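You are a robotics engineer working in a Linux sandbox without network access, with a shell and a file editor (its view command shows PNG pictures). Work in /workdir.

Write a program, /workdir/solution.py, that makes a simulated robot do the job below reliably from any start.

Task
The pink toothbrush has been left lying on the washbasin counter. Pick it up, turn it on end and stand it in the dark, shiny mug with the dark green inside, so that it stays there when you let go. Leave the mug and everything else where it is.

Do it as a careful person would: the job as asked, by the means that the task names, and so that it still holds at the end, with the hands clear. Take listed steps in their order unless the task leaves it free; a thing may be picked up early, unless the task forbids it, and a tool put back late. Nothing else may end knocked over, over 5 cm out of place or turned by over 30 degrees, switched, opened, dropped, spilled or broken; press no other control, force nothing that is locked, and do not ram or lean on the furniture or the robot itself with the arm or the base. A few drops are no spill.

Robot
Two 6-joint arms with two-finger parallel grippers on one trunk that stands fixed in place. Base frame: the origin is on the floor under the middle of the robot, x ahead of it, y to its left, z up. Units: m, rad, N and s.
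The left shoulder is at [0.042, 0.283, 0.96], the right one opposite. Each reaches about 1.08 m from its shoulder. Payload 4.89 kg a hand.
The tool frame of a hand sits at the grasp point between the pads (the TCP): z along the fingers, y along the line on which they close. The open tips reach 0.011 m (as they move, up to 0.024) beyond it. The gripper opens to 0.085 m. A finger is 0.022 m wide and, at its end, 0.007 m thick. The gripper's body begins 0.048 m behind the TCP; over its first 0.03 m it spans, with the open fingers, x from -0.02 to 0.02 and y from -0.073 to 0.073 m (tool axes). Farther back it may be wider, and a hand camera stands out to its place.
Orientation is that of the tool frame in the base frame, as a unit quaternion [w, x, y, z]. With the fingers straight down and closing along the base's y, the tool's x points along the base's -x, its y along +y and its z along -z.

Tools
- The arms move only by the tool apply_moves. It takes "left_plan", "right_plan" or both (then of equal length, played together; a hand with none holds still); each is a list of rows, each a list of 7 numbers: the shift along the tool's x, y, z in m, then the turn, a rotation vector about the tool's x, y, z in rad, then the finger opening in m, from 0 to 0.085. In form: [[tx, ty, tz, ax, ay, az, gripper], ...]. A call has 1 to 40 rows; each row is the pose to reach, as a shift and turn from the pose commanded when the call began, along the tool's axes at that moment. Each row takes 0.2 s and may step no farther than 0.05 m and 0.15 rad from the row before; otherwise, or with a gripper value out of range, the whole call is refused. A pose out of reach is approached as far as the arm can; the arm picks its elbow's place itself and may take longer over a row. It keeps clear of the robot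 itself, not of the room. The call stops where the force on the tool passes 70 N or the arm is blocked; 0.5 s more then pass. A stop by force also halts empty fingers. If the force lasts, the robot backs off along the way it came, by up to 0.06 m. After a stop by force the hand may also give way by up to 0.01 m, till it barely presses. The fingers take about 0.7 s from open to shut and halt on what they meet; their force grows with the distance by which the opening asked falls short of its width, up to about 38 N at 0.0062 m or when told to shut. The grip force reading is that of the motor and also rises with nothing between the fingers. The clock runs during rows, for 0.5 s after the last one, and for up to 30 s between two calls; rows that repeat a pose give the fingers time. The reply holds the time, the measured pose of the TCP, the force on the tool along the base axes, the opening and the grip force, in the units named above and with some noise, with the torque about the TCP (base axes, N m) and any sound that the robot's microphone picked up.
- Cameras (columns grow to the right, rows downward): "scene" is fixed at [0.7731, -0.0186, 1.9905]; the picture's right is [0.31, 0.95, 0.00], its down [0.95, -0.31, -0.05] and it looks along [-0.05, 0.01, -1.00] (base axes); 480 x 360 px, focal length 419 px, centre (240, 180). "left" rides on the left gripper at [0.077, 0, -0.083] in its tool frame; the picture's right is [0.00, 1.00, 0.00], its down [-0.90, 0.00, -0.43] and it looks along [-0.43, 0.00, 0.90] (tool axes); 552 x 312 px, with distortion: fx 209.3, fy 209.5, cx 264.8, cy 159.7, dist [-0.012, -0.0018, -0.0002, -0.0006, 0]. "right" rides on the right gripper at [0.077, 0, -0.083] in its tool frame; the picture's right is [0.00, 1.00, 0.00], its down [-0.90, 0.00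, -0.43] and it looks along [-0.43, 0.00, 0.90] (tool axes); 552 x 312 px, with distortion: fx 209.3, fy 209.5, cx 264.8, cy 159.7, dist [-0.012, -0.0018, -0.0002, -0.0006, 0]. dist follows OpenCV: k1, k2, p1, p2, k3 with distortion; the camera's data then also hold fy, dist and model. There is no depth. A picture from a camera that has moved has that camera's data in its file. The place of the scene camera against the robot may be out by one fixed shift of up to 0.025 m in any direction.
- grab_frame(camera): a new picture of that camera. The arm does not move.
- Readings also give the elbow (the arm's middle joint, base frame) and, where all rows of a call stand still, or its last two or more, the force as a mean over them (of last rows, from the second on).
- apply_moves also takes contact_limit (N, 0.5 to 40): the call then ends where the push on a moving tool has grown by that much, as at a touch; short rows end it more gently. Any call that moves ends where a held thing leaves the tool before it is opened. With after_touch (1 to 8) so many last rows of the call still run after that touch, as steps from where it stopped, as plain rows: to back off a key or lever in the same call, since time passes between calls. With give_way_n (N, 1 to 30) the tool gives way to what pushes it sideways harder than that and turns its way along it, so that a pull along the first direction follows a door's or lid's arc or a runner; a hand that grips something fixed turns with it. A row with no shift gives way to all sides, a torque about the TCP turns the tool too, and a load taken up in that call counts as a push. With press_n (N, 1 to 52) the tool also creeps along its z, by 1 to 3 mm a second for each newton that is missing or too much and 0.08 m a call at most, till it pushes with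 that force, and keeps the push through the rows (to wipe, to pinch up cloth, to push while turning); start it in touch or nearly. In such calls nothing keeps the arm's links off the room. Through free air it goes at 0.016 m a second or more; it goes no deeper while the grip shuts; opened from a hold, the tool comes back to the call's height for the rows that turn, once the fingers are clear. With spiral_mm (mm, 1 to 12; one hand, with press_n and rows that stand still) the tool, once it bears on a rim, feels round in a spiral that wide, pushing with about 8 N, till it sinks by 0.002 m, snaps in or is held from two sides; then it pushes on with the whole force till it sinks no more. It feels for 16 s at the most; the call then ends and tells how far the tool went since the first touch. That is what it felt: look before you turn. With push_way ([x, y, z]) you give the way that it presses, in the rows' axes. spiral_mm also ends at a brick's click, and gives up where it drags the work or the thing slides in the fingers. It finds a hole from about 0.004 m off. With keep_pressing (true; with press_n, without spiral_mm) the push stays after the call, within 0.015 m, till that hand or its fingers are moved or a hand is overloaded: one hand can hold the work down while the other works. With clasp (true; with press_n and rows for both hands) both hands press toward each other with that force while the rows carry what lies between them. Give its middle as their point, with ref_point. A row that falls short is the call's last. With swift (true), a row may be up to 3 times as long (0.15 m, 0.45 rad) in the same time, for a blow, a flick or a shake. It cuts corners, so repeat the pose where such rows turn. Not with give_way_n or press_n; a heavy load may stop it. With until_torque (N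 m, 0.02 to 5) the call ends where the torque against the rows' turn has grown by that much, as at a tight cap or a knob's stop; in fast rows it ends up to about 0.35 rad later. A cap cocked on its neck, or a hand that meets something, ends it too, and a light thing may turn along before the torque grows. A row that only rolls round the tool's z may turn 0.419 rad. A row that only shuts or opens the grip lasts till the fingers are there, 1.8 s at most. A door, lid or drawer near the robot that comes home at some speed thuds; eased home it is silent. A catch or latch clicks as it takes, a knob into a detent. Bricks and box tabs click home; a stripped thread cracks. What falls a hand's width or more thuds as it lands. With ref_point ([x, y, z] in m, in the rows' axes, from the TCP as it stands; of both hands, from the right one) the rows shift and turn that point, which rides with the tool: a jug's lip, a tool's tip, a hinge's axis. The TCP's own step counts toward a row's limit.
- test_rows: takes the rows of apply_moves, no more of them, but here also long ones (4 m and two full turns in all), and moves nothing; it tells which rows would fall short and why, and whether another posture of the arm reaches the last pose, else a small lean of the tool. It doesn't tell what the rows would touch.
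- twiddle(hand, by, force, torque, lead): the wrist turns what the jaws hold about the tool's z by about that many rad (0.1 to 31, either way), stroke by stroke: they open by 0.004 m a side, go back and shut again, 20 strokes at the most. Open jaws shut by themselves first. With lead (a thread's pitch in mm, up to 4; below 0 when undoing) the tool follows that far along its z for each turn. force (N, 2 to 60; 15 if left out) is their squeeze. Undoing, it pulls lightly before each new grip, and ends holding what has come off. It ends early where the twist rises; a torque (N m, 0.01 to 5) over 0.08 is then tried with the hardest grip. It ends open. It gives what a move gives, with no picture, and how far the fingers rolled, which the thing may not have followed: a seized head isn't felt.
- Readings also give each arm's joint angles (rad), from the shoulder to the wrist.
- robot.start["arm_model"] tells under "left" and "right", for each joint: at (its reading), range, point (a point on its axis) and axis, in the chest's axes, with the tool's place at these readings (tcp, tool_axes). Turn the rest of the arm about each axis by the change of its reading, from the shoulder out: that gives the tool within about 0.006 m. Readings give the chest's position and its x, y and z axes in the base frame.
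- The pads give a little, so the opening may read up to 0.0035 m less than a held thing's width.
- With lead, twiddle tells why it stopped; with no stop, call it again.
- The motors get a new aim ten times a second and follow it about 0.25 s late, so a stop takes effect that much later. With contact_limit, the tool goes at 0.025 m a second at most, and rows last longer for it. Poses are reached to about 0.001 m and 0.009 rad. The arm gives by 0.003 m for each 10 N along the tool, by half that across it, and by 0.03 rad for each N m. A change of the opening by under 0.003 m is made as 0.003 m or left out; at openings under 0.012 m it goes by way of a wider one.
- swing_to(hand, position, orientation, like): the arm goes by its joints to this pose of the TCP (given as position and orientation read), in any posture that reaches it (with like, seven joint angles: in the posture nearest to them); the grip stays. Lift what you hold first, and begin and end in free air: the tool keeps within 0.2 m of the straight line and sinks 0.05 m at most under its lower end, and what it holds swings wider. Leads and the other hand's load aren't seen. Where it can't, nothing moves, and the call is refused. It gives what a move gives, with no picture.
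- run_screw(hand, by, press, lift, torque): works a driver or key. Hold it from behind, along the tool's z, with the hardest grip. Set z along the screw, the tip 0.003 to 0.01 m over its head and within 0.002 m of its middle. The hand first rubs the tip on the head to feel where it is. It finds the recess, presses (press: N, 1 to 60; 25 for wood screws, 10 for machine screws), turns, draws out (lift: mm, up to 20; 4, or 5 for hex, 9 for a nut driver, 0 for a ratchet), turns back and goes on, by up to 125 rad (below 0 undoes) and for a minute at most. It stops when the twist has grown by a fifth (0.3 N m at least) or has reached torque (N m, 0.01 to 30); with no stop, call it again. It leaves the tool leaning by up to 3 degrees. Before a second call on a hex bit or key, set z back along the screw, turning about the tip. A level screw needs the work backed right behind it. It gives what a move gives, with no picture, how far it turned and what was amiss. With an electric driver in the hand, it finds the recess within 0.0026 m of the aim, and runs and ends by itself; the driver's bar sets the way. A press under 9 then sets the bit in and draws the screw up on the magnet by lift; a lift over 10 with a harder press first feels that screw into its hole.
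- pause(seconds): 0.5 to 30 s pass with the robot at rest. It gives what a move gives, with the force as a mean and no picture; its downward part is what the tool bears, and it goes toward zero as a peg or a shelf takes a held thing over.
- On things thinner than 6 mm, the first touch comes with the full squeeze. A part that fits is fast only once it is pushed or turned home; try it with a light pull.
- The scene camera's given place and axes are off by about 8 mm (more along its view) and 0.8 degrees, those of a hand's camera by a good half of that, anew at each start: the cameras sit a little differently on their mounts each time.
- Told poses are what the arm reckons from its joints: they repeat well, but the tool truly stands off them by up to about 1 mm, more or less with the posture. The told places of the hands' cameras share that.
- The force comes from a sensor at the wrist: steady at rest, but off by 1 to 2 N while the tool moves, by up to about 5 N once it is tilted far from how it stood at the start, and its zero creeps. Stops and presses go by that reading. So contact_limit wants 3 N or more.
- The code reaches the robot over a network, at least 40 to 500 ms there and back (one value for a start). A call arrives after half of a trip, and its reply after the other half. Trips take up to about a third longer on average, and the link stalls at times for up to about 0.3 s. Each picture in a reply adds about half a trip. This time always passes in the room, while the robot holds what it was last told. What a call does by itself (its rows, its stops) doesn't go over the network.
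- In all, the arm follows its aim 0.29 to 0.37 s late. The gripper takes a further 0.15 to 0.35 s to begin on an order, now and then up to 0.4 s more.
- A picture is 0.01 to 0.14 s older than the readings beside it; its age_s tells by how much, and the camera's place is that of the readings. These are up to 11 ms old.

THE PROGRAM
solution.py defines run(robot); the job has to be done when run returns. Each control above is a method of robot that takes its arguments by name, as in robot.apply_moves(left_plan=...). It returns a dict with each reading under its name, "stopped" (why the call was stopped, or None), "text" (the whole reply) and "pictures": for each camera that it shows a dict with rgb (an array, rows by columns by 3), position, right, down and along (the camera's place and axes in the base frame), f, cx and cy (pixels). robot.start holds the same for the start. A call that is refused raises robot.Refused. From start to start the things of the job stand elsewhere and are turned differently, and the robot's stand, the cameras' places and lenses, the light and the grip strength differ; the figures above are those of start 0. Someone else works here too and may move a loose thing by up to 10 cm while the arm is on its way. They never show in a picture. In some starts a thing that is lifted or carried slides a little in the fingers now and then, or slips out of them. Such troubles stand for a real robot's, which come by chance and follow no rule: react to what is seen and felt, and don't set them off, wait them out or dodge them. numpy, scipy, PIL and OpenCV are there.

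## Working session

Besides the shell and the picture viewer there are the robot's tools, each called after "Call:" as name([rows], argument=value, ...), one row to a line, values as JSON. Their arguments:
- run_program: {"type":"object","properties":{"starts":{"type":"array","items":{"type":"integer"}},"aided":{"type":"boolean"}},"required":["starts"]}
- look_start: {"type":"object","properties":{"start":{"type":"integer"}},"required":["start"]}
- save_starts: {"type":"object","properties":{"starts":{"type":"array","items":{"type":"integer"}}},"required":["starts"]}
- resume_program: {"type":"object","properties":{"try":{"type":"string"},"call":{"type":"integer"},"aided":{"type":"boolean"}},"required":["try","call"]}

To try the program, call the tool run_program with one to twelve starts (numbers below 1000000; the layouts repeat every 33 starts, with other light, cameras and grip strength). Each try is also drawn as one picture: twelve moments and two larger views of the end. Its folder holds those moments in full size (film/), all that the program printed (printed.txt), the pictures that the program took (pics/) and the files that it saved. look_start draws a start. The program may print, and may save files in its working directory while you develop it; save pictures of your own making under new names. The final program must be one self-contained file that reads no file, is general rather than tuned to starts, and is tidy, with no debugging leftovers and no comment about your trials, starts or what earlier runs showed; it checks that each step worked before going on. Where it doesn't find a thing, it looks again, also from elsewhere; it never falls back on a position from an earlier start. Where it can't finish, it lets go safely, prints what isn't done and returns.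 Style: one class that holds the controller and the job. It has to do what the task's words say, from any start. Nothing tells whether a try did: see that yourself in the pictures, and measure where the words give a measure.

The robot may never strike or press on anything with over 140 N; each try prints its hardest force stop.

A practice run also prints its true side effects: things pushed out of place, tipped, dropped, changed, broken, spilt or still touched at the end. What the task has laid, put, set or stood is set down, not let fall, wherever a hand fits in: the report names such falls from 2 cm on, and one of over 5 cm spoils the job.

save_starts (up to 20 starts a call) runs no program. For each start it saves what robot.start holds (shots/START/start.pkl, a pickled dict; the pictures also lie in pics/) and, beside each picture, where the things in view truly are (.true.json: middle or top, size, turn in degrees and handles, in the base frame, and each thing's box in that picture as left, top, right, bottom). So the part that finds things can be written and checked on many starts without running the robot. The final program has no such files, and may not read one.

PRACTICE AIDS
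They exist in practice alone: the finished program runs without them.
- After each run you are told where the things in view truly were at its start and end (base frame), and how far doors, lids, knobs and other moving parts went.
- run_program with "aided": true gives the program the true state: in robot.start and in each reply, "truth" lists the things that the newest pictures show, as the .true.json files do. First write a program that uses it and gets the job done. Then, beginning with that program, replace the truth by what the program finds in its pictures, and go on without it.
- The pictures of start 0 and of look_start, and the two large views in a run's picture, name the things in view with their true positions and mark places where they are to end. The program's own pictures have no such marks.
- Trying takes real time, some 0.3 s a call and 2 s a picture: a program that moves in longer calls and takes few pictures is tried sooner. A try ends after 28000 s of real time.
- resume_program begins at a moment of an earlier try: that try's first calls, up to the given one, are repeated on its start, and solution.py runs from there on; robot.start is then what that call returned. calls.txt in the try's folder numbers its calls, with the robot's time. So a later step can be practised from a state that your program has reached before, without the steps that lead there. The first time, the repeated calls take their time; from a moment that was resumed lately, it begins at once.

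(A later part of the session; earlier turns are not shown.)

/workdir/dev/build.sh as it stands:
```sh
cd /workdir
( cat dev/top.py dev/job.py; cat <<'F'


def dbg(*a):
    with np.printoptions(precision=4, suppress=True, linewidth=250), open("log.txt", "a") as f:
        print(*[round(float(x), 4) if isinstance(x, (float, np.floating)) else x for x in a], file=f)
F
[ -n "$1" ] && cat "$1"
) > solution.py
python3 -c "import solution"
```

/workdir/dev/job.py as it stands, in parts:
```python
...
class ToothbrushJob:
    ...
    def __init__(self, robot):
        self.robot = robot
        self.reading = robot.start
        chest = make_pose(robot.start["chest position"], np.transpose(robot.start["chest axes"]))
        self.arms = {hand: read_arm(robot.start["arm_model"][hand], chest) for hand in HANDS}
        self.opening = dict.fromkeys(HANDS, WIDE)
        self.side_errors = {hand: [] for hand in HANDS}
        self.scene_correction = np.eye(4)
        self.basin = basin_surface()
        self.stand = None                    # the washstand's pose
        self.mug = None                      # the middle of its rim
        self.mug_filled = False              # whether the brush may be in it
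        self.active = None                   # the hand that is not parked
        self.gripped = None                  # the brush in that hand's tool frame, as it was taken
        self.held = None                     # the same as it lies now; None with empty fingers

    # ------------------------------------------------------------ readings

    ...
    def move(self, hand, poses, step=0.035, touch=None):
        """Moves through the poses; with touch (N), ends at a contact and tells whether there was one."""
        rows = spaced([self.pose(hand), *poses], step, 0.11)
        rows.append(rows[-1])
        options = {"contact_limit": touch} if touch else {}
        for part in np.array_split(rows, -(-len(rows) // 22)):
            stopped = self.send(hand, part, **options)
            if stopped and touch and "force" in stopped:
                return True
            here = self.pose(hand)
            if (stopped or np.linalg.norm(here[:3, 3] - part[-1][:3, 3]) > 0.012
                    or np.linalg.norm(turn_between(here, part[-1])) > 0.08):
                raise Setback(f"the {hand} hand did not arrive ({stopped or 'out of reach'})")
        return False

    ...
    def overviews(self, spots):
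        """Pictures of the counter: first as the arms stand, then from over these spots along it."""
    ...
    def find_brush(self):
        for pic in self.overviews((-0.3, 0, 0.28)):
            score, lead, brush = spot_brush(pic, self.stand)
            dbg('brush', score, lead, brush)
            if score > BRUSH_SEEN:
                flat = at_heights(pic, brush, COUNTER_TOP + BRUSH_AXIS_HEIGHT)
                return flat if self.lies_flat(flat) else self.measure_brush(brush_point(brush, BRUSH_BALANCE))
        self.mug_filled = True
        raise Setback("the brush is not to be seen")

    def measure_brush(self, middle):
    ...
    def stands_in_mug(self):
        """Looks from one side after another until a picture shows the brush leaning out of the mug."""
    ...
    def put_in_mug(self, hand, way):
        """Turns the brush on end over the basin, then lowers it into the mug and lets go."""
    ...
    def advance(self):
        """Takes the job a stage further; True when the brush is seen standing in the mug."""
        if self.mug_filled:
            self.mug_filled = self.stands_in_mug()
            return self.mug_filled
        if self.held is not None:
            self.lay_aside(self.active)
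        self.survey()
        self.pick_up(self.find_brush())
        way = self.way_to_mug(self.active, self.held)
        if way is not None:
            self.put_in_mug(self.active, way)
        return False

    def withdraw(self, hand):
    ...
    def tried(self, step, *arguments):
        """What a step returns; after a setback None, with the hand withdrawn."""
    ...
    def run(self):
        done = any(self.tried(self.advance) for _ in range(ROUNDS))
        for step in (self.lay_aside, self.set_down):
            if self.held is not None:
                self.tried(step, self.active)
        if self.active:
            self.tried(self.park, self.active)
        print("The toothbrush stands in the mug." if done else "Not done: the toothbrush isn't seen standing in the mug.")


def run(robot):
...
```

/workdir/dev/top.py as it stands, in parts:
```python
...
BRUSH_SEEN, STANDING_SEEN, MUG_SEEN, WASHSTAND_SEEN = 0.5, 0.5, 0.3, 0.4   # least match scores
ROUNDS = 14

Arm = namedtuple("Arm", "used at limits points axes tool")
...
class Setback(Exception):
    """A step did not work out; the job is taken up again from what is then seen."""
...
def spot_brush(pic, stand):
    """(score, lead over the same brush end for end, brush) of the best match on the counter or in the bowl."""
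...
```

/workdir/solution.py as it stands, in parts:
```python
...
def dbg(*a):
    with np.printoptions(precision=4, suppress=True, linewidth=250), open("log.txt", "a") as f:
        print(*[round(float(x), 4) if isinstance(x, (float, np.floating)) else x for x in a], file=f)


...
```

```bash
cd /workdir && for s in 24 27 19; do echo "== $s"; grep -n -B4 "SETBACK" runs/010_start$s/log.txt | sed 's/array//g; s/the commanded pose.*\[ *\([0-9]\)/[\1/' | cut -c1-190; done; cat runs/010_start23/printed.txt
```

```text
== 24
15-send left 2 {} None [ 0.5839 -0.2066  0.8635] err [ 0.     -0.0002  0.    ] gap 0.0339 F [-0.1, 0.3, -1.2] 20.9
16-send left 3 {} None [ 0.5839 -0.2066  0.8635] err [0. 0. 0.] gap 0.012 F [0.2, 0.3, -1.2] 22.6
17-rows [ 29 265] [ 31.2023 256.4264]
18-send left 4 {} stopped in row 4 (left hand): the held thing left the tool; [0.0, 0.0, -1.5] 24.1
19:SETBACK the brush has slipped out of the fingers
--
33-send left 8 {'contact_limit': 4} stopped in row 6 (left hand): the force on the tool changed by as much as was asked; [0.0006 0.0002 0.0064] gap 0.0339 F [-0.1, 0.1, -0.1] 46.1
34-touch at 0.0016
35-send left 2 {} None [ 0.5722 -0.1989  0.8634] err [-0.0002  0.0001 -0.    ] gap 0.0339 F [-0.2, -0.1, -1.1] 47.3
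36-send left 3 {} None [ 0.5723 -0.1989  0.8634] err [0.0001 0.     0.    ] gap 0.0 F [0.3, 0.0, -1.0] 49.1
37:SETBACK the fingers did not close on the brush
--
62-send left 13 {} None [0.9556 0.2107 1.0892] err [ 0.0002 -0.0005  0.0017] gap 0.0087 F [-1.0, -2.5, 1.9] 85.1
63-rows [ 31 266] [ 31.2388 256.3965]
64-send left 14 {'contact_limit': 4} None [0.9556 0.2112 1.0272] err [ 0.0002  0.     -0.0003] gap 0.0087 F [-0.3, -2.4, 2.5] 88.7
65-confirm mug left 0.7856 [1.0406 0.2034 0.937 ] [ 0.0316 -0.0035  0.    ]
66:SETBACK the mug is not where it was seen
== 27
14-send left 8 {'contact_limit': 4} stopped in row 6 (left hand): the force on the tool changed by as much as was asked; [1.5, -0.9, -0.6] 24.8
15-touch at 0.0007
16-send left 2 {} None [ 0.6128 -0.2529  0.8643] err [-0.0002 -0.0001  0.    ] gap 0.034 F [1.1, -0.5, -1.3] 26.1
17-send left 3 {} None [ 0.6127 -0.2529  0.8643] err [-0.0001  0.      0.    ] gap 0.0 F [1.0, -0.5, -1.6] 28.0
18:SETBACK the fingers did not close on the brush
--
37-send right 2 {} None [ 0.5938 -0.3371  0.8607] err [-0.0002 -0.0013 -0.0003] gap 0.0343 F [0.2, -0.1, -0.3] 65.3
38-send right 3 {} None [ 0.5938 -0.337   0.8608] err [0.     0.0001 0.0001] gap 0.0132 F [0.1, 0.5, 0.5] 67.5
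39-rows [ 49 289] [ 52.6519 281.2934]
40-send right 4 {} stopped in row 4 (right hand): the held thing left the tool; [0.3, 0.0, -0.6] 69.8
41:SETBACK the brush has slipped out of the fingers
--
63-rows [ 48 289] [ 52.6761 281.2266]
64-send right 4 {} None [ 0.5978 -0.3394  0.8907] err [ 0.001   0.0002 -0.0003] gap 0.0132 F [-0.3, -0.3, -0.5] 116.7
65-rows [ 47 289] [ 52.6637 281.2551]
66-send right 6 {} stopped in row 6 (right hand): the held thing left the tool; [0.5824 -0.2777  0.892 ] err [-0.0002 -0.0008  0.    ] gap 0.0 F [-0.1, 0.3, 0.0] 119.0
67:SETBACK the brush has slipped out of the fingers
--
95-send left 11 {} None [0.9207 0.1718 1.0852] err [ 0.001   0.0005 -0.0017] gap 0.0116 F [2.4, -1.5, -2.7] 174.3
96-rows [ 34 253] [ 32.098  257.6531]
97-send left 13 {'contact_limit': 4} None [0.9189 0.1711 1.0269] err [-0.0008 -0.0002  0.    ] gap 0.0116 F [2.2, -1.2, -2.8] 178.2
98-confirm mug left 0.5729 [1.0783 0.211  0.937 ] [0.1052 0.0442 0.    ]
99:SETBACK the mug is not where it was seen
--
124-send left 2 {} None [ 0.5027 -0.2403  0.8641] err [ 0.0004 -0.0001  0.    ] gap 0.034 F [0.9, -0.3, -1.4] 224.0
125-send left 3 {} None [ 0.5027 -0.2403  0.8641] err [0. 0. 0.] gap 0.0116 F [0.8, -0.4, -1.4] 225.9
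126-rows [ 33 252] [ 31.2319 256.3871]
127-send left 4 {} stopped in row 4 (left hand): the held thing left the tool; [0.9, -0.7, -1.7] 227.8
128:SETBACK the brush has slipped out of the fingers
== 19
45-send left 2 {} None [ 0.5497 -0.2058  0.864 ] err [ 0.      0.     -0.0001] gap 0.0336 F [-1.2, 0.0, -0.5] 83.5
46-send left 3 {} None [ 0.5497 -0.2058  0.8641] err [0.     0.     0.0001] gap 0.0132 F [-1.3, 0.2, -0.3] 85.6
47-rows [ 36 266] [ 31.2515 256.4211]
48-send left 4 {} stopped in row 4 (left hand): the held thing left the tool; [0.0001 -0.0001 -0.0004] gap 0.0 F [-0.6, 0.8, -1.1] 87.5
49:SETBACK the brush has slipped out of the fingers
--
79-send left 13 {'contact_limit': 4} None [1.0216 0.2413 1.0277] err [-0.0001  0.      0.0002] gap 0.0128 F [-0.7, 0.1, -1.5] 137.6
80-confirm mug left 0.8895 [1.0805 0.2377 0.937 ] [ 0.005  -0.0006  0.    ]
81-send left 12 {'contact_limit': 4} stopped in row 12 (left hand): the force on the tool changed by as much as was asked; [1.0208 0.2414 0.9838] err [-0.0009  0.0001  0.0063] gap 0.0128 F [
82-foot at [1.0807 0.2379 0.0264]
83:SETBACK the brush has met something above the mug's floor
--
135-send left 2 {} None [ 0.549  -0.2064  0.8641] err [0.0011 0.     0.0001] gap 0.034 F [-0.7, 0.2, -1.1] 229.0
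136-send left 3 {} None [ 0.549  -0.2064  0.8641] err [0. 0. 0.] gap 0.012 F [-0.8, 0.2, -0.9] 231.1
137-rows [ 32 259] [ 31.2377 256.4106]
138-send left 4 {} stopped in row 4 (left hand): the held thing left the tool; [0.5485 -0.2064  0.8938] err [-0.0005  0.     -0.0003] gap 0.0 F [-0.6, 0.2, -1.3] 232.9
139:SETBACK the brush has slipped out of the fingers
--
159-rows [ 32 260] [ 31.2169 256.4331]
160-send left 4 {} None [ 0.5461 -0.2076  0.8942] err [-0.0002  0.      0.    ] gap 0.012 F [-1.4, -0.3, -2.2] 265.7
161-rows [ 32 258] [ 31.2098 256.4164]
162-send left 16 {} stopped in row 6 (left hand): the held thing left the tool; [0.5831 -0.1843  0.9118] err [-0.0817 -0.0505 -0.0397] gap 0.0 F [-1.0, -0.3, -1.3] 267.8
163:SETBACK the brush has slipped out of the fingers
--
186-send left 15 {} None [ 0.7696 -0.069   1.0027] err [ 0.0001 -0.0003  0.0002] gap 0.0104 F [-0.1, 0.5, -1.9] 307.3
187-rows [ 30 250] [ 31.2271 256.4062]
188-confirm mug scene 0.7332 [1.0829 0.245  0.937 ] [0.0085 0.0066 0.    ]
189-send left 13 {} stopped in row 13 (left hand): the held thing left the tool; [1.0202 0.243  1.0855] err [-0.0004  0.0017 -0.002 ] gap 0.0 F [-0.7, -0.3, -1.9] 311.6
190:SETBACK the brush has slipped out of the fingers
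Setback: the fingers did not close on the brush.
Setback: the brush has slipped out of the fingers.
Setback: the brush has slipped out of the fingers.
Setback: the brush has slipped out of the fingers.
The toothbrush stands in the mug.
```

```bash
cd /workdir && for d in runs/00[5-9]* runs/010*; do echo "$d: $(grep -c 'left the tool' $d/log.txt) left-tool, $(grep -c 'REFIT' $d/log.txt) refit, setbacks: $(grep -c SETBACK $d/log.txt)"; done
```

```text
runs/005_start14:  left-tool,  refit, setbacks: 
runs/005_start2:  left-tool,  refit, setbacks: 
runs/005_start9:  left-tool,  refit, setbacks: 
runs/006_start0: 0 left-tool, 3 refit, setbacks: 0
runs/006_start1: 0 left-tool, 0 refit, setbacks: 0
runs/006_start10: 1 left-tool, 1 refit, setbacks: 1
runs/006_start11: 0 left-tool, 0 refit, setbacks: 1
runs/006_start12: 0 left-tool, 0 refit, setbacks: 0
runs/006_start14: 0 left-tool, 1 refit, setbacks: 0
runs/006_start3: 1 left-tool, 1 refit, setbacks: 1
runs/006_start4: 0 left-tool, 2 refit, setbacks: 2
runs/006_start5: 0 left-tool, 0 refit, setbacks: 0
runs/006_start6: 0 left-tool, 0 refit, setbacks: 0
runs/006_start7: 0 left-tool, 0 refit, setbacks: 1
runs/006_start8: 0 left-tool, 0 refit, setbacks: 1
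runs/007_start9: 0 left-tool, 0 refit, setbacks: 0
runs/008_start10: 0 left-tool, 0 refit, setbacks: 0
runs/008_start14: 0 left-tool, 0 refit, setbacks: 1
runs/008_start3: 0 left-tool, 0 refit, setbacks: 0
runs/009_start11: 0 left-tool, 0 refit, setbacks: 2
runs/009_start16: 0 left-tool, 0 refit, setbacks: 1
runs/009_start21: 0 left-tool, 0 refit, setbacks: 2
runs/009_start25: 0 left-tool, 0 refit, setbacks: 1
runs/009_start5: 1 left-tool, 4 refit, setbacks: 2
runs/009_start9: 2 left-tool, 2 refit, setbacks: 3
runs/010_start19: 4 left-tool, 0 refit, setbacks: 5
runs/010_start23: 3 left-tool, 4 refit, setbacks: 4
runs/010_start24: 1 left-tool, 1 refit, setbacks: 3
runs/010_start27: 3 left-tool, 0 refit, setbacks: 5
runs/010_start28: 0 left-tool, 0 refit, setbacks: 1
runs/010_start30: 0 left-tool, 2 refit, setbacks: 7grep: runs/005_start14/log.txt: No such file or directory
grep: runs/005_start14/log.txt: No such file or directory
grep: runs/005_start14/log.txt: No such file or directory
grep: runs/005_start2/log.txt: No such file or directory
grep: runs/005_start2/log.txt: No such file or directory
grep: runs/005_start2/log.txt: No such file or directory
grep: runs/005_start9/log.txt: No such file or directory
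grep: runs/005_start9/log.txt: No such file or directory
grep: runs/005_start9/log.txt: No such file or directory
```

View /workdir/runs/010_start19/film.png

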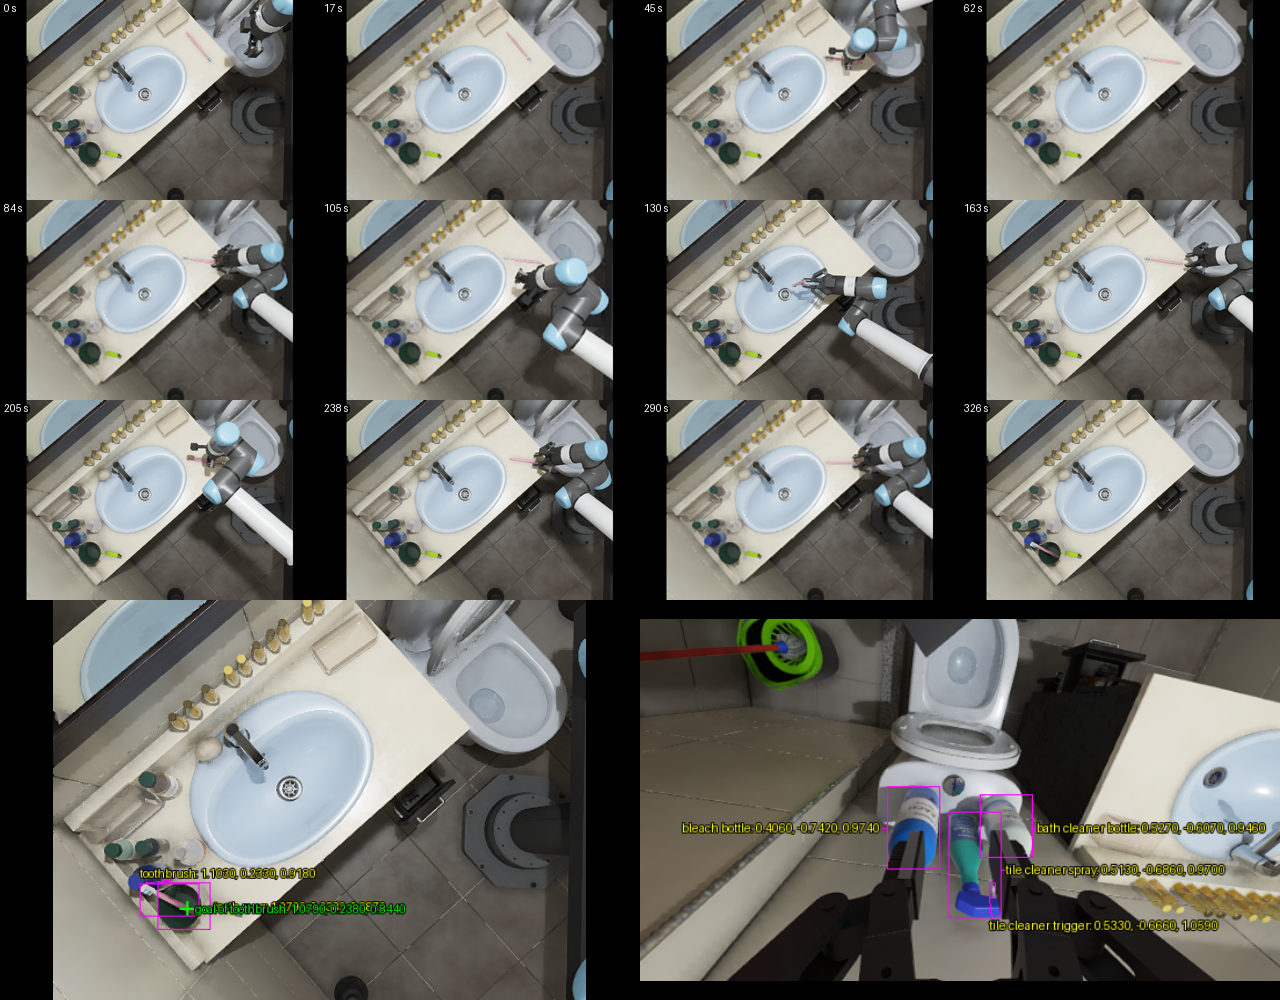

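```bash
cd /workdir && sed -n '189,210p' runs/010_start19/log.txt | sed 's/array//g' | cut -c1-170; ls runs/010_start19/pics | tail -8; echo; grep -n -A14 "MODE" runs/010_start30/log.txt | sed 's/array//g' | cut -c1-170
```

```text
send left 13 {} stopped in row 13 (left hand): the held thing left the tool; the commanded pose is now the measured one [1.0202 0.243  1.0855] err [-0.0004  0.0017 -0.002
SETBACK the brush has slipped out of the fingers
send left 3 {} None [1.0202 0.2428 1.0856] err [0.     0.     0.0001] gap 0.034 F [-1.1, -0.3, -1.8] 314.9
send left 2 {} None [1.0202 0.2428 1.0856] err [0. 0. 0.] gap 0.034 F [-1.0, -0.3, -1.9] 316.2
send left 9 {} None [0.9855 0.1986 1.0814] err [-0.0002  0.0002 -0.0006] gap 0.034 F [-1.0, 0.2, -0.9] 319.0
standing 0.712 [0.0041 0.0008 0.    ] 0.9994
send left 13 {} None [0.6172 0.4099 1.1922] err [ 0.0002 -0.0013  0.0032] gap 0.034 F [-0.5, -0.1, -1.4] 323.0
send left 12 {} None [0.3058 0.5908 1.2817] err [ 0.0001 -0.0012  0.0017] gap 0.034 F [-0.1, -0.6, -1.0] 326.3
197_left.json
197_left.png
201_left.json
201_left.png
202_scene.json
202_scene.png
208_left.json
208_left.png

23:MODE drop_near
24-send left 13 {} None [ 0.7085 -0.1067  1.0151] err [-0.0005  0.0001  0.0007] gap 0.0099 F [0.9, -2.9, 3.3] 32.9
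25-send left 13 {} None [ 0.7171 -0.1075  1.0646] err [-0.0004  0.0001  0.0001] gap 0.0099 F [1.1, -2.5, 3.3] 36.2
26-send left 10 {} None [0.8964 0.1297 1.15  ] err [ 0.0007 -0.0001  0.0005] gap 0.0099 F [1.1, -2.6, 3.0] 39.1
27-send left 3 {} None [0.8963 0.1294 1.15  ] err [-0.0001 -0.0003  0.    ] gap 0.0299 F [0.9, -2.6, 3.0] 40.9
28-send left 3 {} None [0.8963 0.1294 1.1499] err [ 0.      0.     -0.0001] gap 0.0 F [1.0, -2.6, 3.1] 42.8
29-SETBACK the brush has slipped out of the fingers
30-send left 3 {} None [0.8963 0.1294 1.1499] err [ 0.      0.     -0.0001] gap 0.0339 F [1.1, -3.0, 3.0] 46.0
31-send left 2 {} None [0.8963 0.1294 1.15  ] err [0.     0.     0.0001] gap 0.0339 F [1.2, -2.7, 3.1] 47.2
32-send left 10 {} None [0.9312 0.1569 1.128 ] err [-0.0003  0.0001 -0.0001] gap 0.0339 F [0.3, -0.9, 1.2] 50.0
33-standing 0.8988 [0.0007 0.0022 0.    ] 0.1239
34-send left 12 {} None [0.9096 0.3217 1.0755] err [0.0004 0.0005 0.0008] gap 0.0339 F [0.5, -3.5, 3.6] 53.7
35-standing 0.6697 [ 0.005  -0.0045  0.    ] 0.1638
36-send left 8 {} None [0.9429 0.2248 1.1379] err [ 0.0006 -0.0005 -0.0001] gap 0.0339 F [-0.1, -1.2, 2.0] 56.6
37-standing 0.8956 [0.001  0.0007 0.    ] 0.0813
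```

```bash
cd /workdir && cat dev/fake.py dev/t7.py; nproc
```

```text
"""Kinematic stand-in for planning checks"""
import sys,time,pickle,json; sys.path.insert(0,'/workdir')
import solution as S
S.dbg=lambda *a:None
from solution import *
np.set_printoptions(precision=3,suppress=True,linewidth=200)
class Fake:
    class Refused(Exception): pass
    def __init__(s,i):
        s.start=pickle.load(open(f'/workdir/shots/{i}/start.pkl','rb')); s.r=dict(s.start)
        s.T={t['name']:t for t in json.load(open(f'/workdir/shots/{i}/pics/000_scene.true.json'))['things']}
        s.rows=0; s.carry=[]
    def apply_moves(s,left_plan=None,right_plan=None,**k):
        h='left' if left_plan else 'right'; rows=np.array(left_plan or right_plan); s.rows+=len(rows)
        d=np.diff(np.vstack([np.zeros(7),rows]),axis=0)
        assert np.linalg.norm(d[:,:3],axis=1).max()<0.05 and np.linalg.norm(d[:,3:6],axis=1).max()<0.15, d
        s.top=max(getattr(s,'top',0),apply(s.job.pose(h),rows[:,:3])[:,2].max())
        if s.job.held is not None:
            for r in rows: s.carry.append(s.job.local(apply(s.job.pose(h)@make_pose(r[:3],turn(r[3:6])),brush_point(s.job.held,0.08))))
        if k.get('contact_limit') and s.job.held is not None and getattr(s,'touch',False):
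            rows=rows*0.4; s.r=dict(s.r,stopped='force')
        else: s.r=dict(s.r,stopped=None)
        T=s.job.pose(h)@make_pose(rows[-1,:3],turn(rows[-1,3:6])); q=inverse(s.job.arms[h],T)
        s.r=dict(s.r); x,y,z,w=Rotation.from_matrix(T[:3,:3]).as_quat()
        s.r[h+'_position']=T[:3,3]; s.r[h+'_orientation']=[w,x,y,z]; s.r[h+'_joint angles']=np.insert(q,2,0)
        s.r[h+'_finger_gap']=max(rows[-1,6],0.008); return s.r
    def grab_frame(s,camera): return s.start
    def pause(s,seconds): return s.r
def make(i):
    f=Fake(i); j=ToothbrushJob(f); f.job=j
    j.find_washstand(); sc,j.stand=fit_washstand(f.start['pictures']['right'],j.stand)
    j.mug=np.array(f.T['tooth mug']['centre'])+0.05*UP
    b=f.T['toothbrush']; u=heading(np.radians(b['yaw'])); br=Brush(np.array([*b['centre'][:2],0.842])-0.092*u,u)
    return f,j,br
import sys; sys.path.insert(0,'/workdir/dev')
from fake import *
from multiprocessing import Pool
def pick(j,br):
    h,g=j.choose_grip(br); G=grasp_pose(br,g)
    o=' | %s st %.3f p%.0f r%.0f s%.0f side %d room %.3f'%(h,g.station,np.degrees(g.pitch),np.degrees(g.roll),np.degrees(g.skew),g.camera_side,j.grasp_room(h,G))
    j.opening[h]=AJAR; j.travel(h,backed_off(G,STAND_OFF)); j.move(h,[G]); j.held=j.gripped=as_held(G,br); j.opening[h]=0; j.move(h,[shifted(G,LIFT*UP)])
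    return h,o
def carry(f):
    c=np.array(f.carry); f.carry=[]
    return ' [n %d top %.3f xmin %.3f ymin %.3f]'%(len(c),c[:,2].max()-COUNTER_TOP,c[:,0].min(),c[:,1].min())
def survey(j):
    P=j.nearer_hand(j.mug); m=apply(j.stand,[-0.07,0,COUNTER_TOP]); sq=angle_about(UP,m-j.arms[P].points[0],j.stand[:3,0]); assert j.viewpoint(P,m,0.45,sq,10) is not None; next(j.views(P,m,0.45,(sq,0,0.4,-0.4)))
def play(f,j,br):
    out=''
    j.follow_grip=j.confirm_mug=lambda *a:True
    j.picture=lambda c:None
    try:
        for k in range(3):
            survey(j)
            h,o=pick(j,br); out+=o
            way=j.way_to_mug(h,j.held)
            if way is not None: break
            held=j.held; rec=[]; lg=j.let_go
            j.let_go=lambda h:(rec.append(carried(j.pose(h),held)),lg(h))
            f.touch=True; j.lay_aside(h); f.touch=False; j.let_go=lg; br=rec[0]; br=Brush(br.foot*[1,1,0]+0.842*UP,br.axis); out+=carry(f)
        out+=' way %.0f room %.3f'%(np.degrees(np.arctan2(way[1],way[0])),j.room_at(h,[j.mug_pose(j.held,way,MUG_FLOOR)],opening=AJAR))
        j.put_in_mug(h,way); out+=carry(f)
        f.top=0; vs=j.views(j.nearer_hand(j.mug), j.mug, 0.27, (0.6, -0.5, 0.0), least_slant=35); next(vs); out+=' chk top %.2f'%f.top
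        out+=' views %d'%len(list(j.views(j.nearer_hand(j.mug), j.mug, 0.27, (0.6, -0.5, 0.0), least_slant=35)))
        j.park(j.active)
    except Setback as e: out+=' FAIL %s'%e
    return out
def one(i):
    f,j,br=make(i); t=time.process_time()
    return '%d %s rows %d %.1fs'%(i,play(f,j,br),f.rows,time.process_time()-t)
if __name__=='__main__':
    for o in Pool(2).imap(one,range(33)): print(o)
2
```

```bash
cd /workdir && cp dev/top.py dev/top_v2.py && cp dev/job.py dev/job_v2.py && bash dev/build.sh && OMP_NUM_THREADS=1 python3 dev/t7.py | sed 's/room [-0-9.]*//g; s/ r0 s0 side 1//g' | cut -c1-230
```

```text
0  | left st 0.080 p0  [n 43 top 0.035 xmin -0.153 ymin -0.340] | left st 0.128 p35  way -5  [n 87 top 0.211 xmin -0.125 ymin -0.322] chk top 1.08 views 2 rows 284 2.4s
1  | left st 0.080 p0  [n 52 top 0.035 xmin -0.159 ymin -0.342] | left st 0.128 p35  way -6  [n 85 top 0.210 xmin -0.124 ymin -0.322] chk top 1.12 views 2 rows 286 1.7s
2  | left st 0.080 p0  [n 51 top 0.035 xmin -0.111 ymin -0.353] | left st 0.128 p35  way -3  [n 86 top 0.209 xmin -0.111 ymin -0.322] chk top 1.08 views 3 rows 303 2.1s
3  | left st 0.080 p0  [n 43 top 0.035 xmin -0.111 ymin -0.322] | left st 0.128 p35  way -3  [n 87 top 0.209 xmin -0.111 ymin -0.322] chk top 1.08 views 3 rows 296 2.2s
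4  | left st 0.080 p0  [n 51 top 0.035 xmin -0.111 ymin -0.360] | left st 0.128 p35  way -5  [n 87 top 0.237 xmin -0.121 ymin -0.322] chk top 1.13 views 2 rows 298 2.3s
5  | left st 0.128 p35 r0 s6 side 1  way -3  [n 89 top 0.209 xmin -0.095 ymin -0.367] chk top 1.08 views 3 rows 208 1.1s
6  | left st 0.128 p30  way -3  [n 76 top 0.208 xmin -0.147 ymin -0.332] chk top 1.08 views 3 rows 195 1.6s
7  | left st 0.080 p0  [n 38 top 0.035 xmin -0.128 ymin -0.341] | left st 0.128 p35  way -2  [n 86 top 0.209 xmin -0.111 ymin -0.322] chk top 1.08 views 3 rows 292 2.3s
8  | right st 0.110 p0 r-10 s0 side 1  [n 44 top 0.075 xmin -0.069 ymin -0.337] | left st 0.128 p35  way -9  [n 85 top 0.210 xmin -0.173 ymin -0.326] chk top 1.10 views 3 rows 358 1.8s
9  | left st 0.128 p35  way -3  [n 80 top 0.214 xmin -0.147 ymin -0.263] chk top 1.10 views 3 rows 203 1.3s
10  | left st 0.080 p0  [n 46 top 0.036 xmin -0.111 ymin -0.360] | left st 0.128 p35  way -2  [n 86 top 0.209 xmin -0.111 ymin -0.322] chk top 1.08 views 3 rows 298 2.2s
11  | right st 0.128 p30  way -27  [n 79 top 0.207 xmin -0.133 ymin -0.366] chk top 1.10 views 3 rows 216 1.6s
12  | left st 0.080 p0  [n 48 top 0.035 xmin -0.151 ymin -0.322] | left st 0.128 p35  way -1  [n 86 top 0.207 xmin -0.111 ymin -0.322] chk top 1.09 views 3 rows 311 2.9s
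13  | left st 0.080 p0  [n 45 top 0.077 xmin -0.111 ymin -0.366] | left st 0.128 p35  way -3  [n 86 top 0.209 xmin -0.111 ymin -0.322] chk top 1.08 views 3 rows 299 2.3s
14  | left st 0.128 p35  way -2  [n 75 top 0.209 xmin -0.140 ymin -0.347] chk top 1.08 views 3 rows 183 1.5s
15  | left st 0.080 p0  [n 41 top 0.035 xmin -0.175 ymin -0.322] | left st 0.128 p35  way 2  [n 88 top 0.210 xmin -0.194 ymin -0.322] chk top 1.08 views 3 rows 296 2.5s
16  | left st 0.128 p35 r0 s-6 side 1  way 3  [n 82 top 0.207 xmin -0.184 ymin -0.242] chk top 1.10 views 3 rows 208 0.9s
17  | left st 0.080 p0  [n 49 top 0.035 xmin -0.111 ymin -0.322] | left st 0.128 p35  way -2  [n 86 top 0.209 xmin -0.111 ymin -0.322] chk top 1.08 views 3 rows 300 2.2s
18  | left st 0.080 p0  [n 57 top 0.035 xmin -0.159 ymin -0.366] | left st 0.128 p35  way -2  [n 87 top 0.209 xmin -0.111 ymin -0.322] chk top 1.08 views 3 rows 310 2.2s
19  | left st 0.128 p35 r0 s-6 side 1  way -3  [n 84 top 0.214 xmin -0.129 ymin -0.346] chk top 1.34 views 3 rows 220 1.9s
20  | left st 0.128 p35  way -2  [n 85 top 0.209 xmin -0.152 ymin -0.344] chk top 1.08 views 3 rows 200 1.4s
21  | left st 0.128 p30 r0 s6 side 1  way -7  [n 77 top 0.211 xmin -0.160 ymin -0.326] chk top 1.23 views 2 rows 176 1.4s
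22  | right st 0.080 p0  [n 31 top 0.035 xmin -0.069 ymin -0.363] | left st 0.128 p35  way -6  [n 88 top 0.238 xmin -0.092 ymin -0.326] chk top 1.12 views 2 rows 339 1.6s
23  | left st 0.128 p35  way -3  [n 79 top 0.209 xmin -0.095 ymin -0.338] chk top 1.08 views 3 rows 195 1.3s
24  | left st 0.128 p35  way -5  [n 80 top 0.237 xmin -0.098 ymin -0.318] chk top 1.13 views 3 rows 198 1.2s
25  | left st 0.128 p35  way -5  [n 82 top 0.209 xmin -0.140 ymin -0.290] chk top 1.13 views 3 rows 210 1.1s
26  | left st 0.080 p0  [n 44 top 0.035 xmin -0.111 ymin -0.348] | left st 0.128 p35  way -3  [n 87 top 0.209 xmin -0.111 ymin -0.322] chk top 1.08 views 3 rows 296 2.2s
27  | left st 0.128 p35 r0 s6 side 1  way -5  [n 88 top 0.208 xmin -0.101 ymin -0.260] chk top 1.22 views 2 rows 199 1.1s
28  | left st 0.128 p35  way -7  [n 78 top 0.211 xmin -0.182 ymin -0.299] chk top 1.10 views 3 rows 198 1.1s
29  | left st 0.080 p0  [n 49 top 0.035 xmin -0.133 ymin -0.334] | left st 0.128 p35  way -5  [n 87 top 0.209 xmin -0.111 ymin -0.322] chk top 1.13 views 2 rows 293 2.1s
30  | left st 0.128 p35  way -5  [n 84 top 0.215 xmin -0.121 ymin -0.340] chk top 1.13 views 2 rows 196 1.4s
31  | left st 0.080 p0  [n 47 top 0.035 xmin -0.153 ymin -0.327] | left st 0.128 p35  way -6  [n 88 top 0.216 xmin -0.127 ymin -0.322] chk top 1.12 views 2 rows 285 2.1s
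32  | right st 0.080 p0  [n 30 top 0.035 xmin -0.069 ymin -0.336] | left st 0.128 p35  way -5  [n 89 top 0.209 xmin -0.104 ymin -0.326] chk top 1.13 views 2 rows 351 1.8s
```

```bash
cd /workdir && python3 - <<'E'
import re
top=open('dev/top.py').read(); job=open('dev/job.py').read()
job=''.join(l for l in job.splitlines(True) if 'dbg(' not in l)
def sub(s,a,b,n=1):
    assert s.count(a)==n,(a,s.count(a)); return s.replace(a,b)
job=sub(job,'''        for pic in self.overviews((-0.3, 0, 0.28)):
            score, lead, brush = spot_brush(pic, self.stand)''','''        for pic in self.overviews((-0.3, 0, 0.28)):
            score, _, brush = spot_brush(pic, self.stand)''')
job=sub(job,'''            score, lead, brush = spot_brush(pic, self.stand)
            brush = at_heights''','''            score, _, brush = spot_brush(pic, self.stand)
            brush = at_heights''')
job=sub(job,'''        self.mug_filled = True
        raise Setback("the brush is not to be seen")''','''        self.mug_filled = True
        self.vain_searches += 1
        raise Setback("the brush is not to be seen")''')
job=sub(job,'''        self.held = None                     # the same as it lies now; None with empty fingers
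''','''        self.held = None                     # the same as it lies now; None with empty fingers
        self.vain_searches = 0
''')
job=sub(job,'''                return True
        return False

    # ------------------------------------------------------------ planning''','''                return True
        self.mug_filled = False
        return False

    # ------------------------------------------------------------ planning''')
job=sub(job,'''        """Takes the job a stage further; True when the brush is seen standing in the mug."""
        if self.mug_filled:
            self.mug_filled = self.stands_in_mug()
            return self.mug_filled
        if self.held is not None:''','''        """Picks the brush up afresh and, if the grip allows it, stands it in the mug."""
        if self.held is not None:''')
job=sub(job,'''            self.put_in_mug(self.active, way)
        return False
''','''            self.put_in_mug(self.active, way)
''')
job=sub(job,'''        done = any(self.tried(self.advance) for _ in range(ROUNDS))
''','''        done = False
        for _ in range(ROUNDS):
            if not self.mug_filled:
                self.tried(self.advance)
            done = self.mug_filled and self.tried(self.stands_in_mug)
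            if done or self.vain_searches == SEARCHES:
                break
''')
job=sub(job,'''        print("The toothbrush stands in the mug." if done else "Not done: the toothbrush isn't seen standing in the mug.")
''','''        print("The toothbrush stands in the mug." if done
              else "Not done: the toothbrush isn't seen standing in the mug.")
''')
top=sub(top,'ROUNDS = 14\n','ROUNDS, SEARCHES = 20, 3          # the most attempts, and searches that find no brush\n')
open('dev/top.py','w').write(top); open('dev/job.py','w').write(job)
E
cat > dev/build.sh <<'E'
cd /workdir
( cat dev/top.py dev/job.py; [ -n "$1" ] && cat "$1" ) > solution.py
python3 -c "import solution"
E
bash dev/build.sh; python3 -m pyflakes solution.py 2>&1 | head; awk 'length>120{print FILENAME": "FNR": "length}' solution.py
python3 - <<'E'
import ast,re
src=open('/workdir/solution.py').read(); t=ast.parse(src)
names=set()
for n in ast.walk(t):
    if isinstance(n,(ast.FunctionDef,ast.ClassDef)): names.add(n.name)
for n in t.body:
    if isinstance(n,ast.Assign):
        for x in ast.walk(n.targets[0]):
            if isinstance(x,ast.Name): names.add(x.id)
    if isinstance(n,(ast.Import,ast.ImportFrom)):
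        for a in n.names: names.add(a.asname or a.name)
print('unused:',[n for n in names if len(re.findall(r'\b'+n+r'\b',src))<2])
for f in ast.walk(t):
    if isinstance(f,ast.FunctionDef):
        st={x.id for x in ast.walk(f) if isinstance(x,ast.Name) and isinstance(x.ctx,ast.Store)}|{a.arg for a in f.args.args}
        ld={x.id for x in ast.walk(f) if isinstance(x,ast.Name) and isinstance(x.ctx,ast.Load)}
        u=st-ld-{'_','self'}
        if u: print(f.name,u)
E
grep -n "dbg\|open(" solution.py; tail -62 solution.py
```

```text
python3.13: No module named pyflakes
unused: ['__init__']
        if not (self.confirm_mug(hand) or self.confirm_mug("scene")):
            raise Setback("the mug is not to be seen under the brush")
        if not (blocked or lower_to(MUG_FLOOR + 0.012, 0.005)):
            lower_to(MUG_FLOOR - 0.006, 0.0015)
        if apply(self.pose(hand), self.held.foot)[2] > COUNTER_TOP + MUG_FLOOR + 0.018:
            raise Setback("the brush has met something above the mug's floor")
        self.let_go(hand)

    def advance(self):
        """Picks the brush up afresh and, if the grip allows it, stands it in the mug."""
        if self.held is not None:
            self.lay_aside(self.active)
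        self.survey()
        self.pick_up(self.find_brush())
        way = self.way_to_mug(self.active, self.held)
        if way is not None:
            self.put_in_mug(self.active, way)

    def withdraw(self, hand):
        """Opens empty fingers and takes the hand out of any tight spot."""
        self.reading = self.robot.pause(seconds=0.5)
        if self.held is not None and self.gap(hand) < EMPTY_GAP:
            self.note_empty_fingers()
        if self.held is None:
            self.set_fingers(hand, AJAR)
        here = self.pose(hand)
        for distance in np.arange(0, 0.17, 0.02):
            free = backed_off(here, distance) if self.held is None else shifted(here, distance * UP)
            if self.room_at(hand, [free], held=self.held) > 0.02:
                self.move(hand, [free], step=0.02)
                return

    def tried(self, step, *arguments):
        """What a step returns; after a setback None, with the hand withdrawn."""
        try:
            return step(*arguments)
        except (Setback, self.robot.Refused) as setback:
            print(f"Setback: {setback}.")
        if self.active:
            with contextlib.suppress(Setback, self.robot.Refused):
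                self.withdraw(self.active)
        return None

    def run(self):
        done = False
        for _ in range(ROUNDS):
            if not self.mug_filled:
                self.tried(self.advance)
            done = self.mug_filled and self.tried(self.stands_in_mug)
            if done or self.vain_searches == SEARCHES:
                break
        for step in (self.lay_aside, self.set_down):
            if self.held is not None:
                self.tried(step, self.active)
        if self.active:
            self.tried(self.park, self.active)
        print("The toothbrush stands in the mug." if done
              else "Not done: the toothbrush isn't seen standing in the mug.")


def run(robot):
    ToothbrushJob(robot).run()
```

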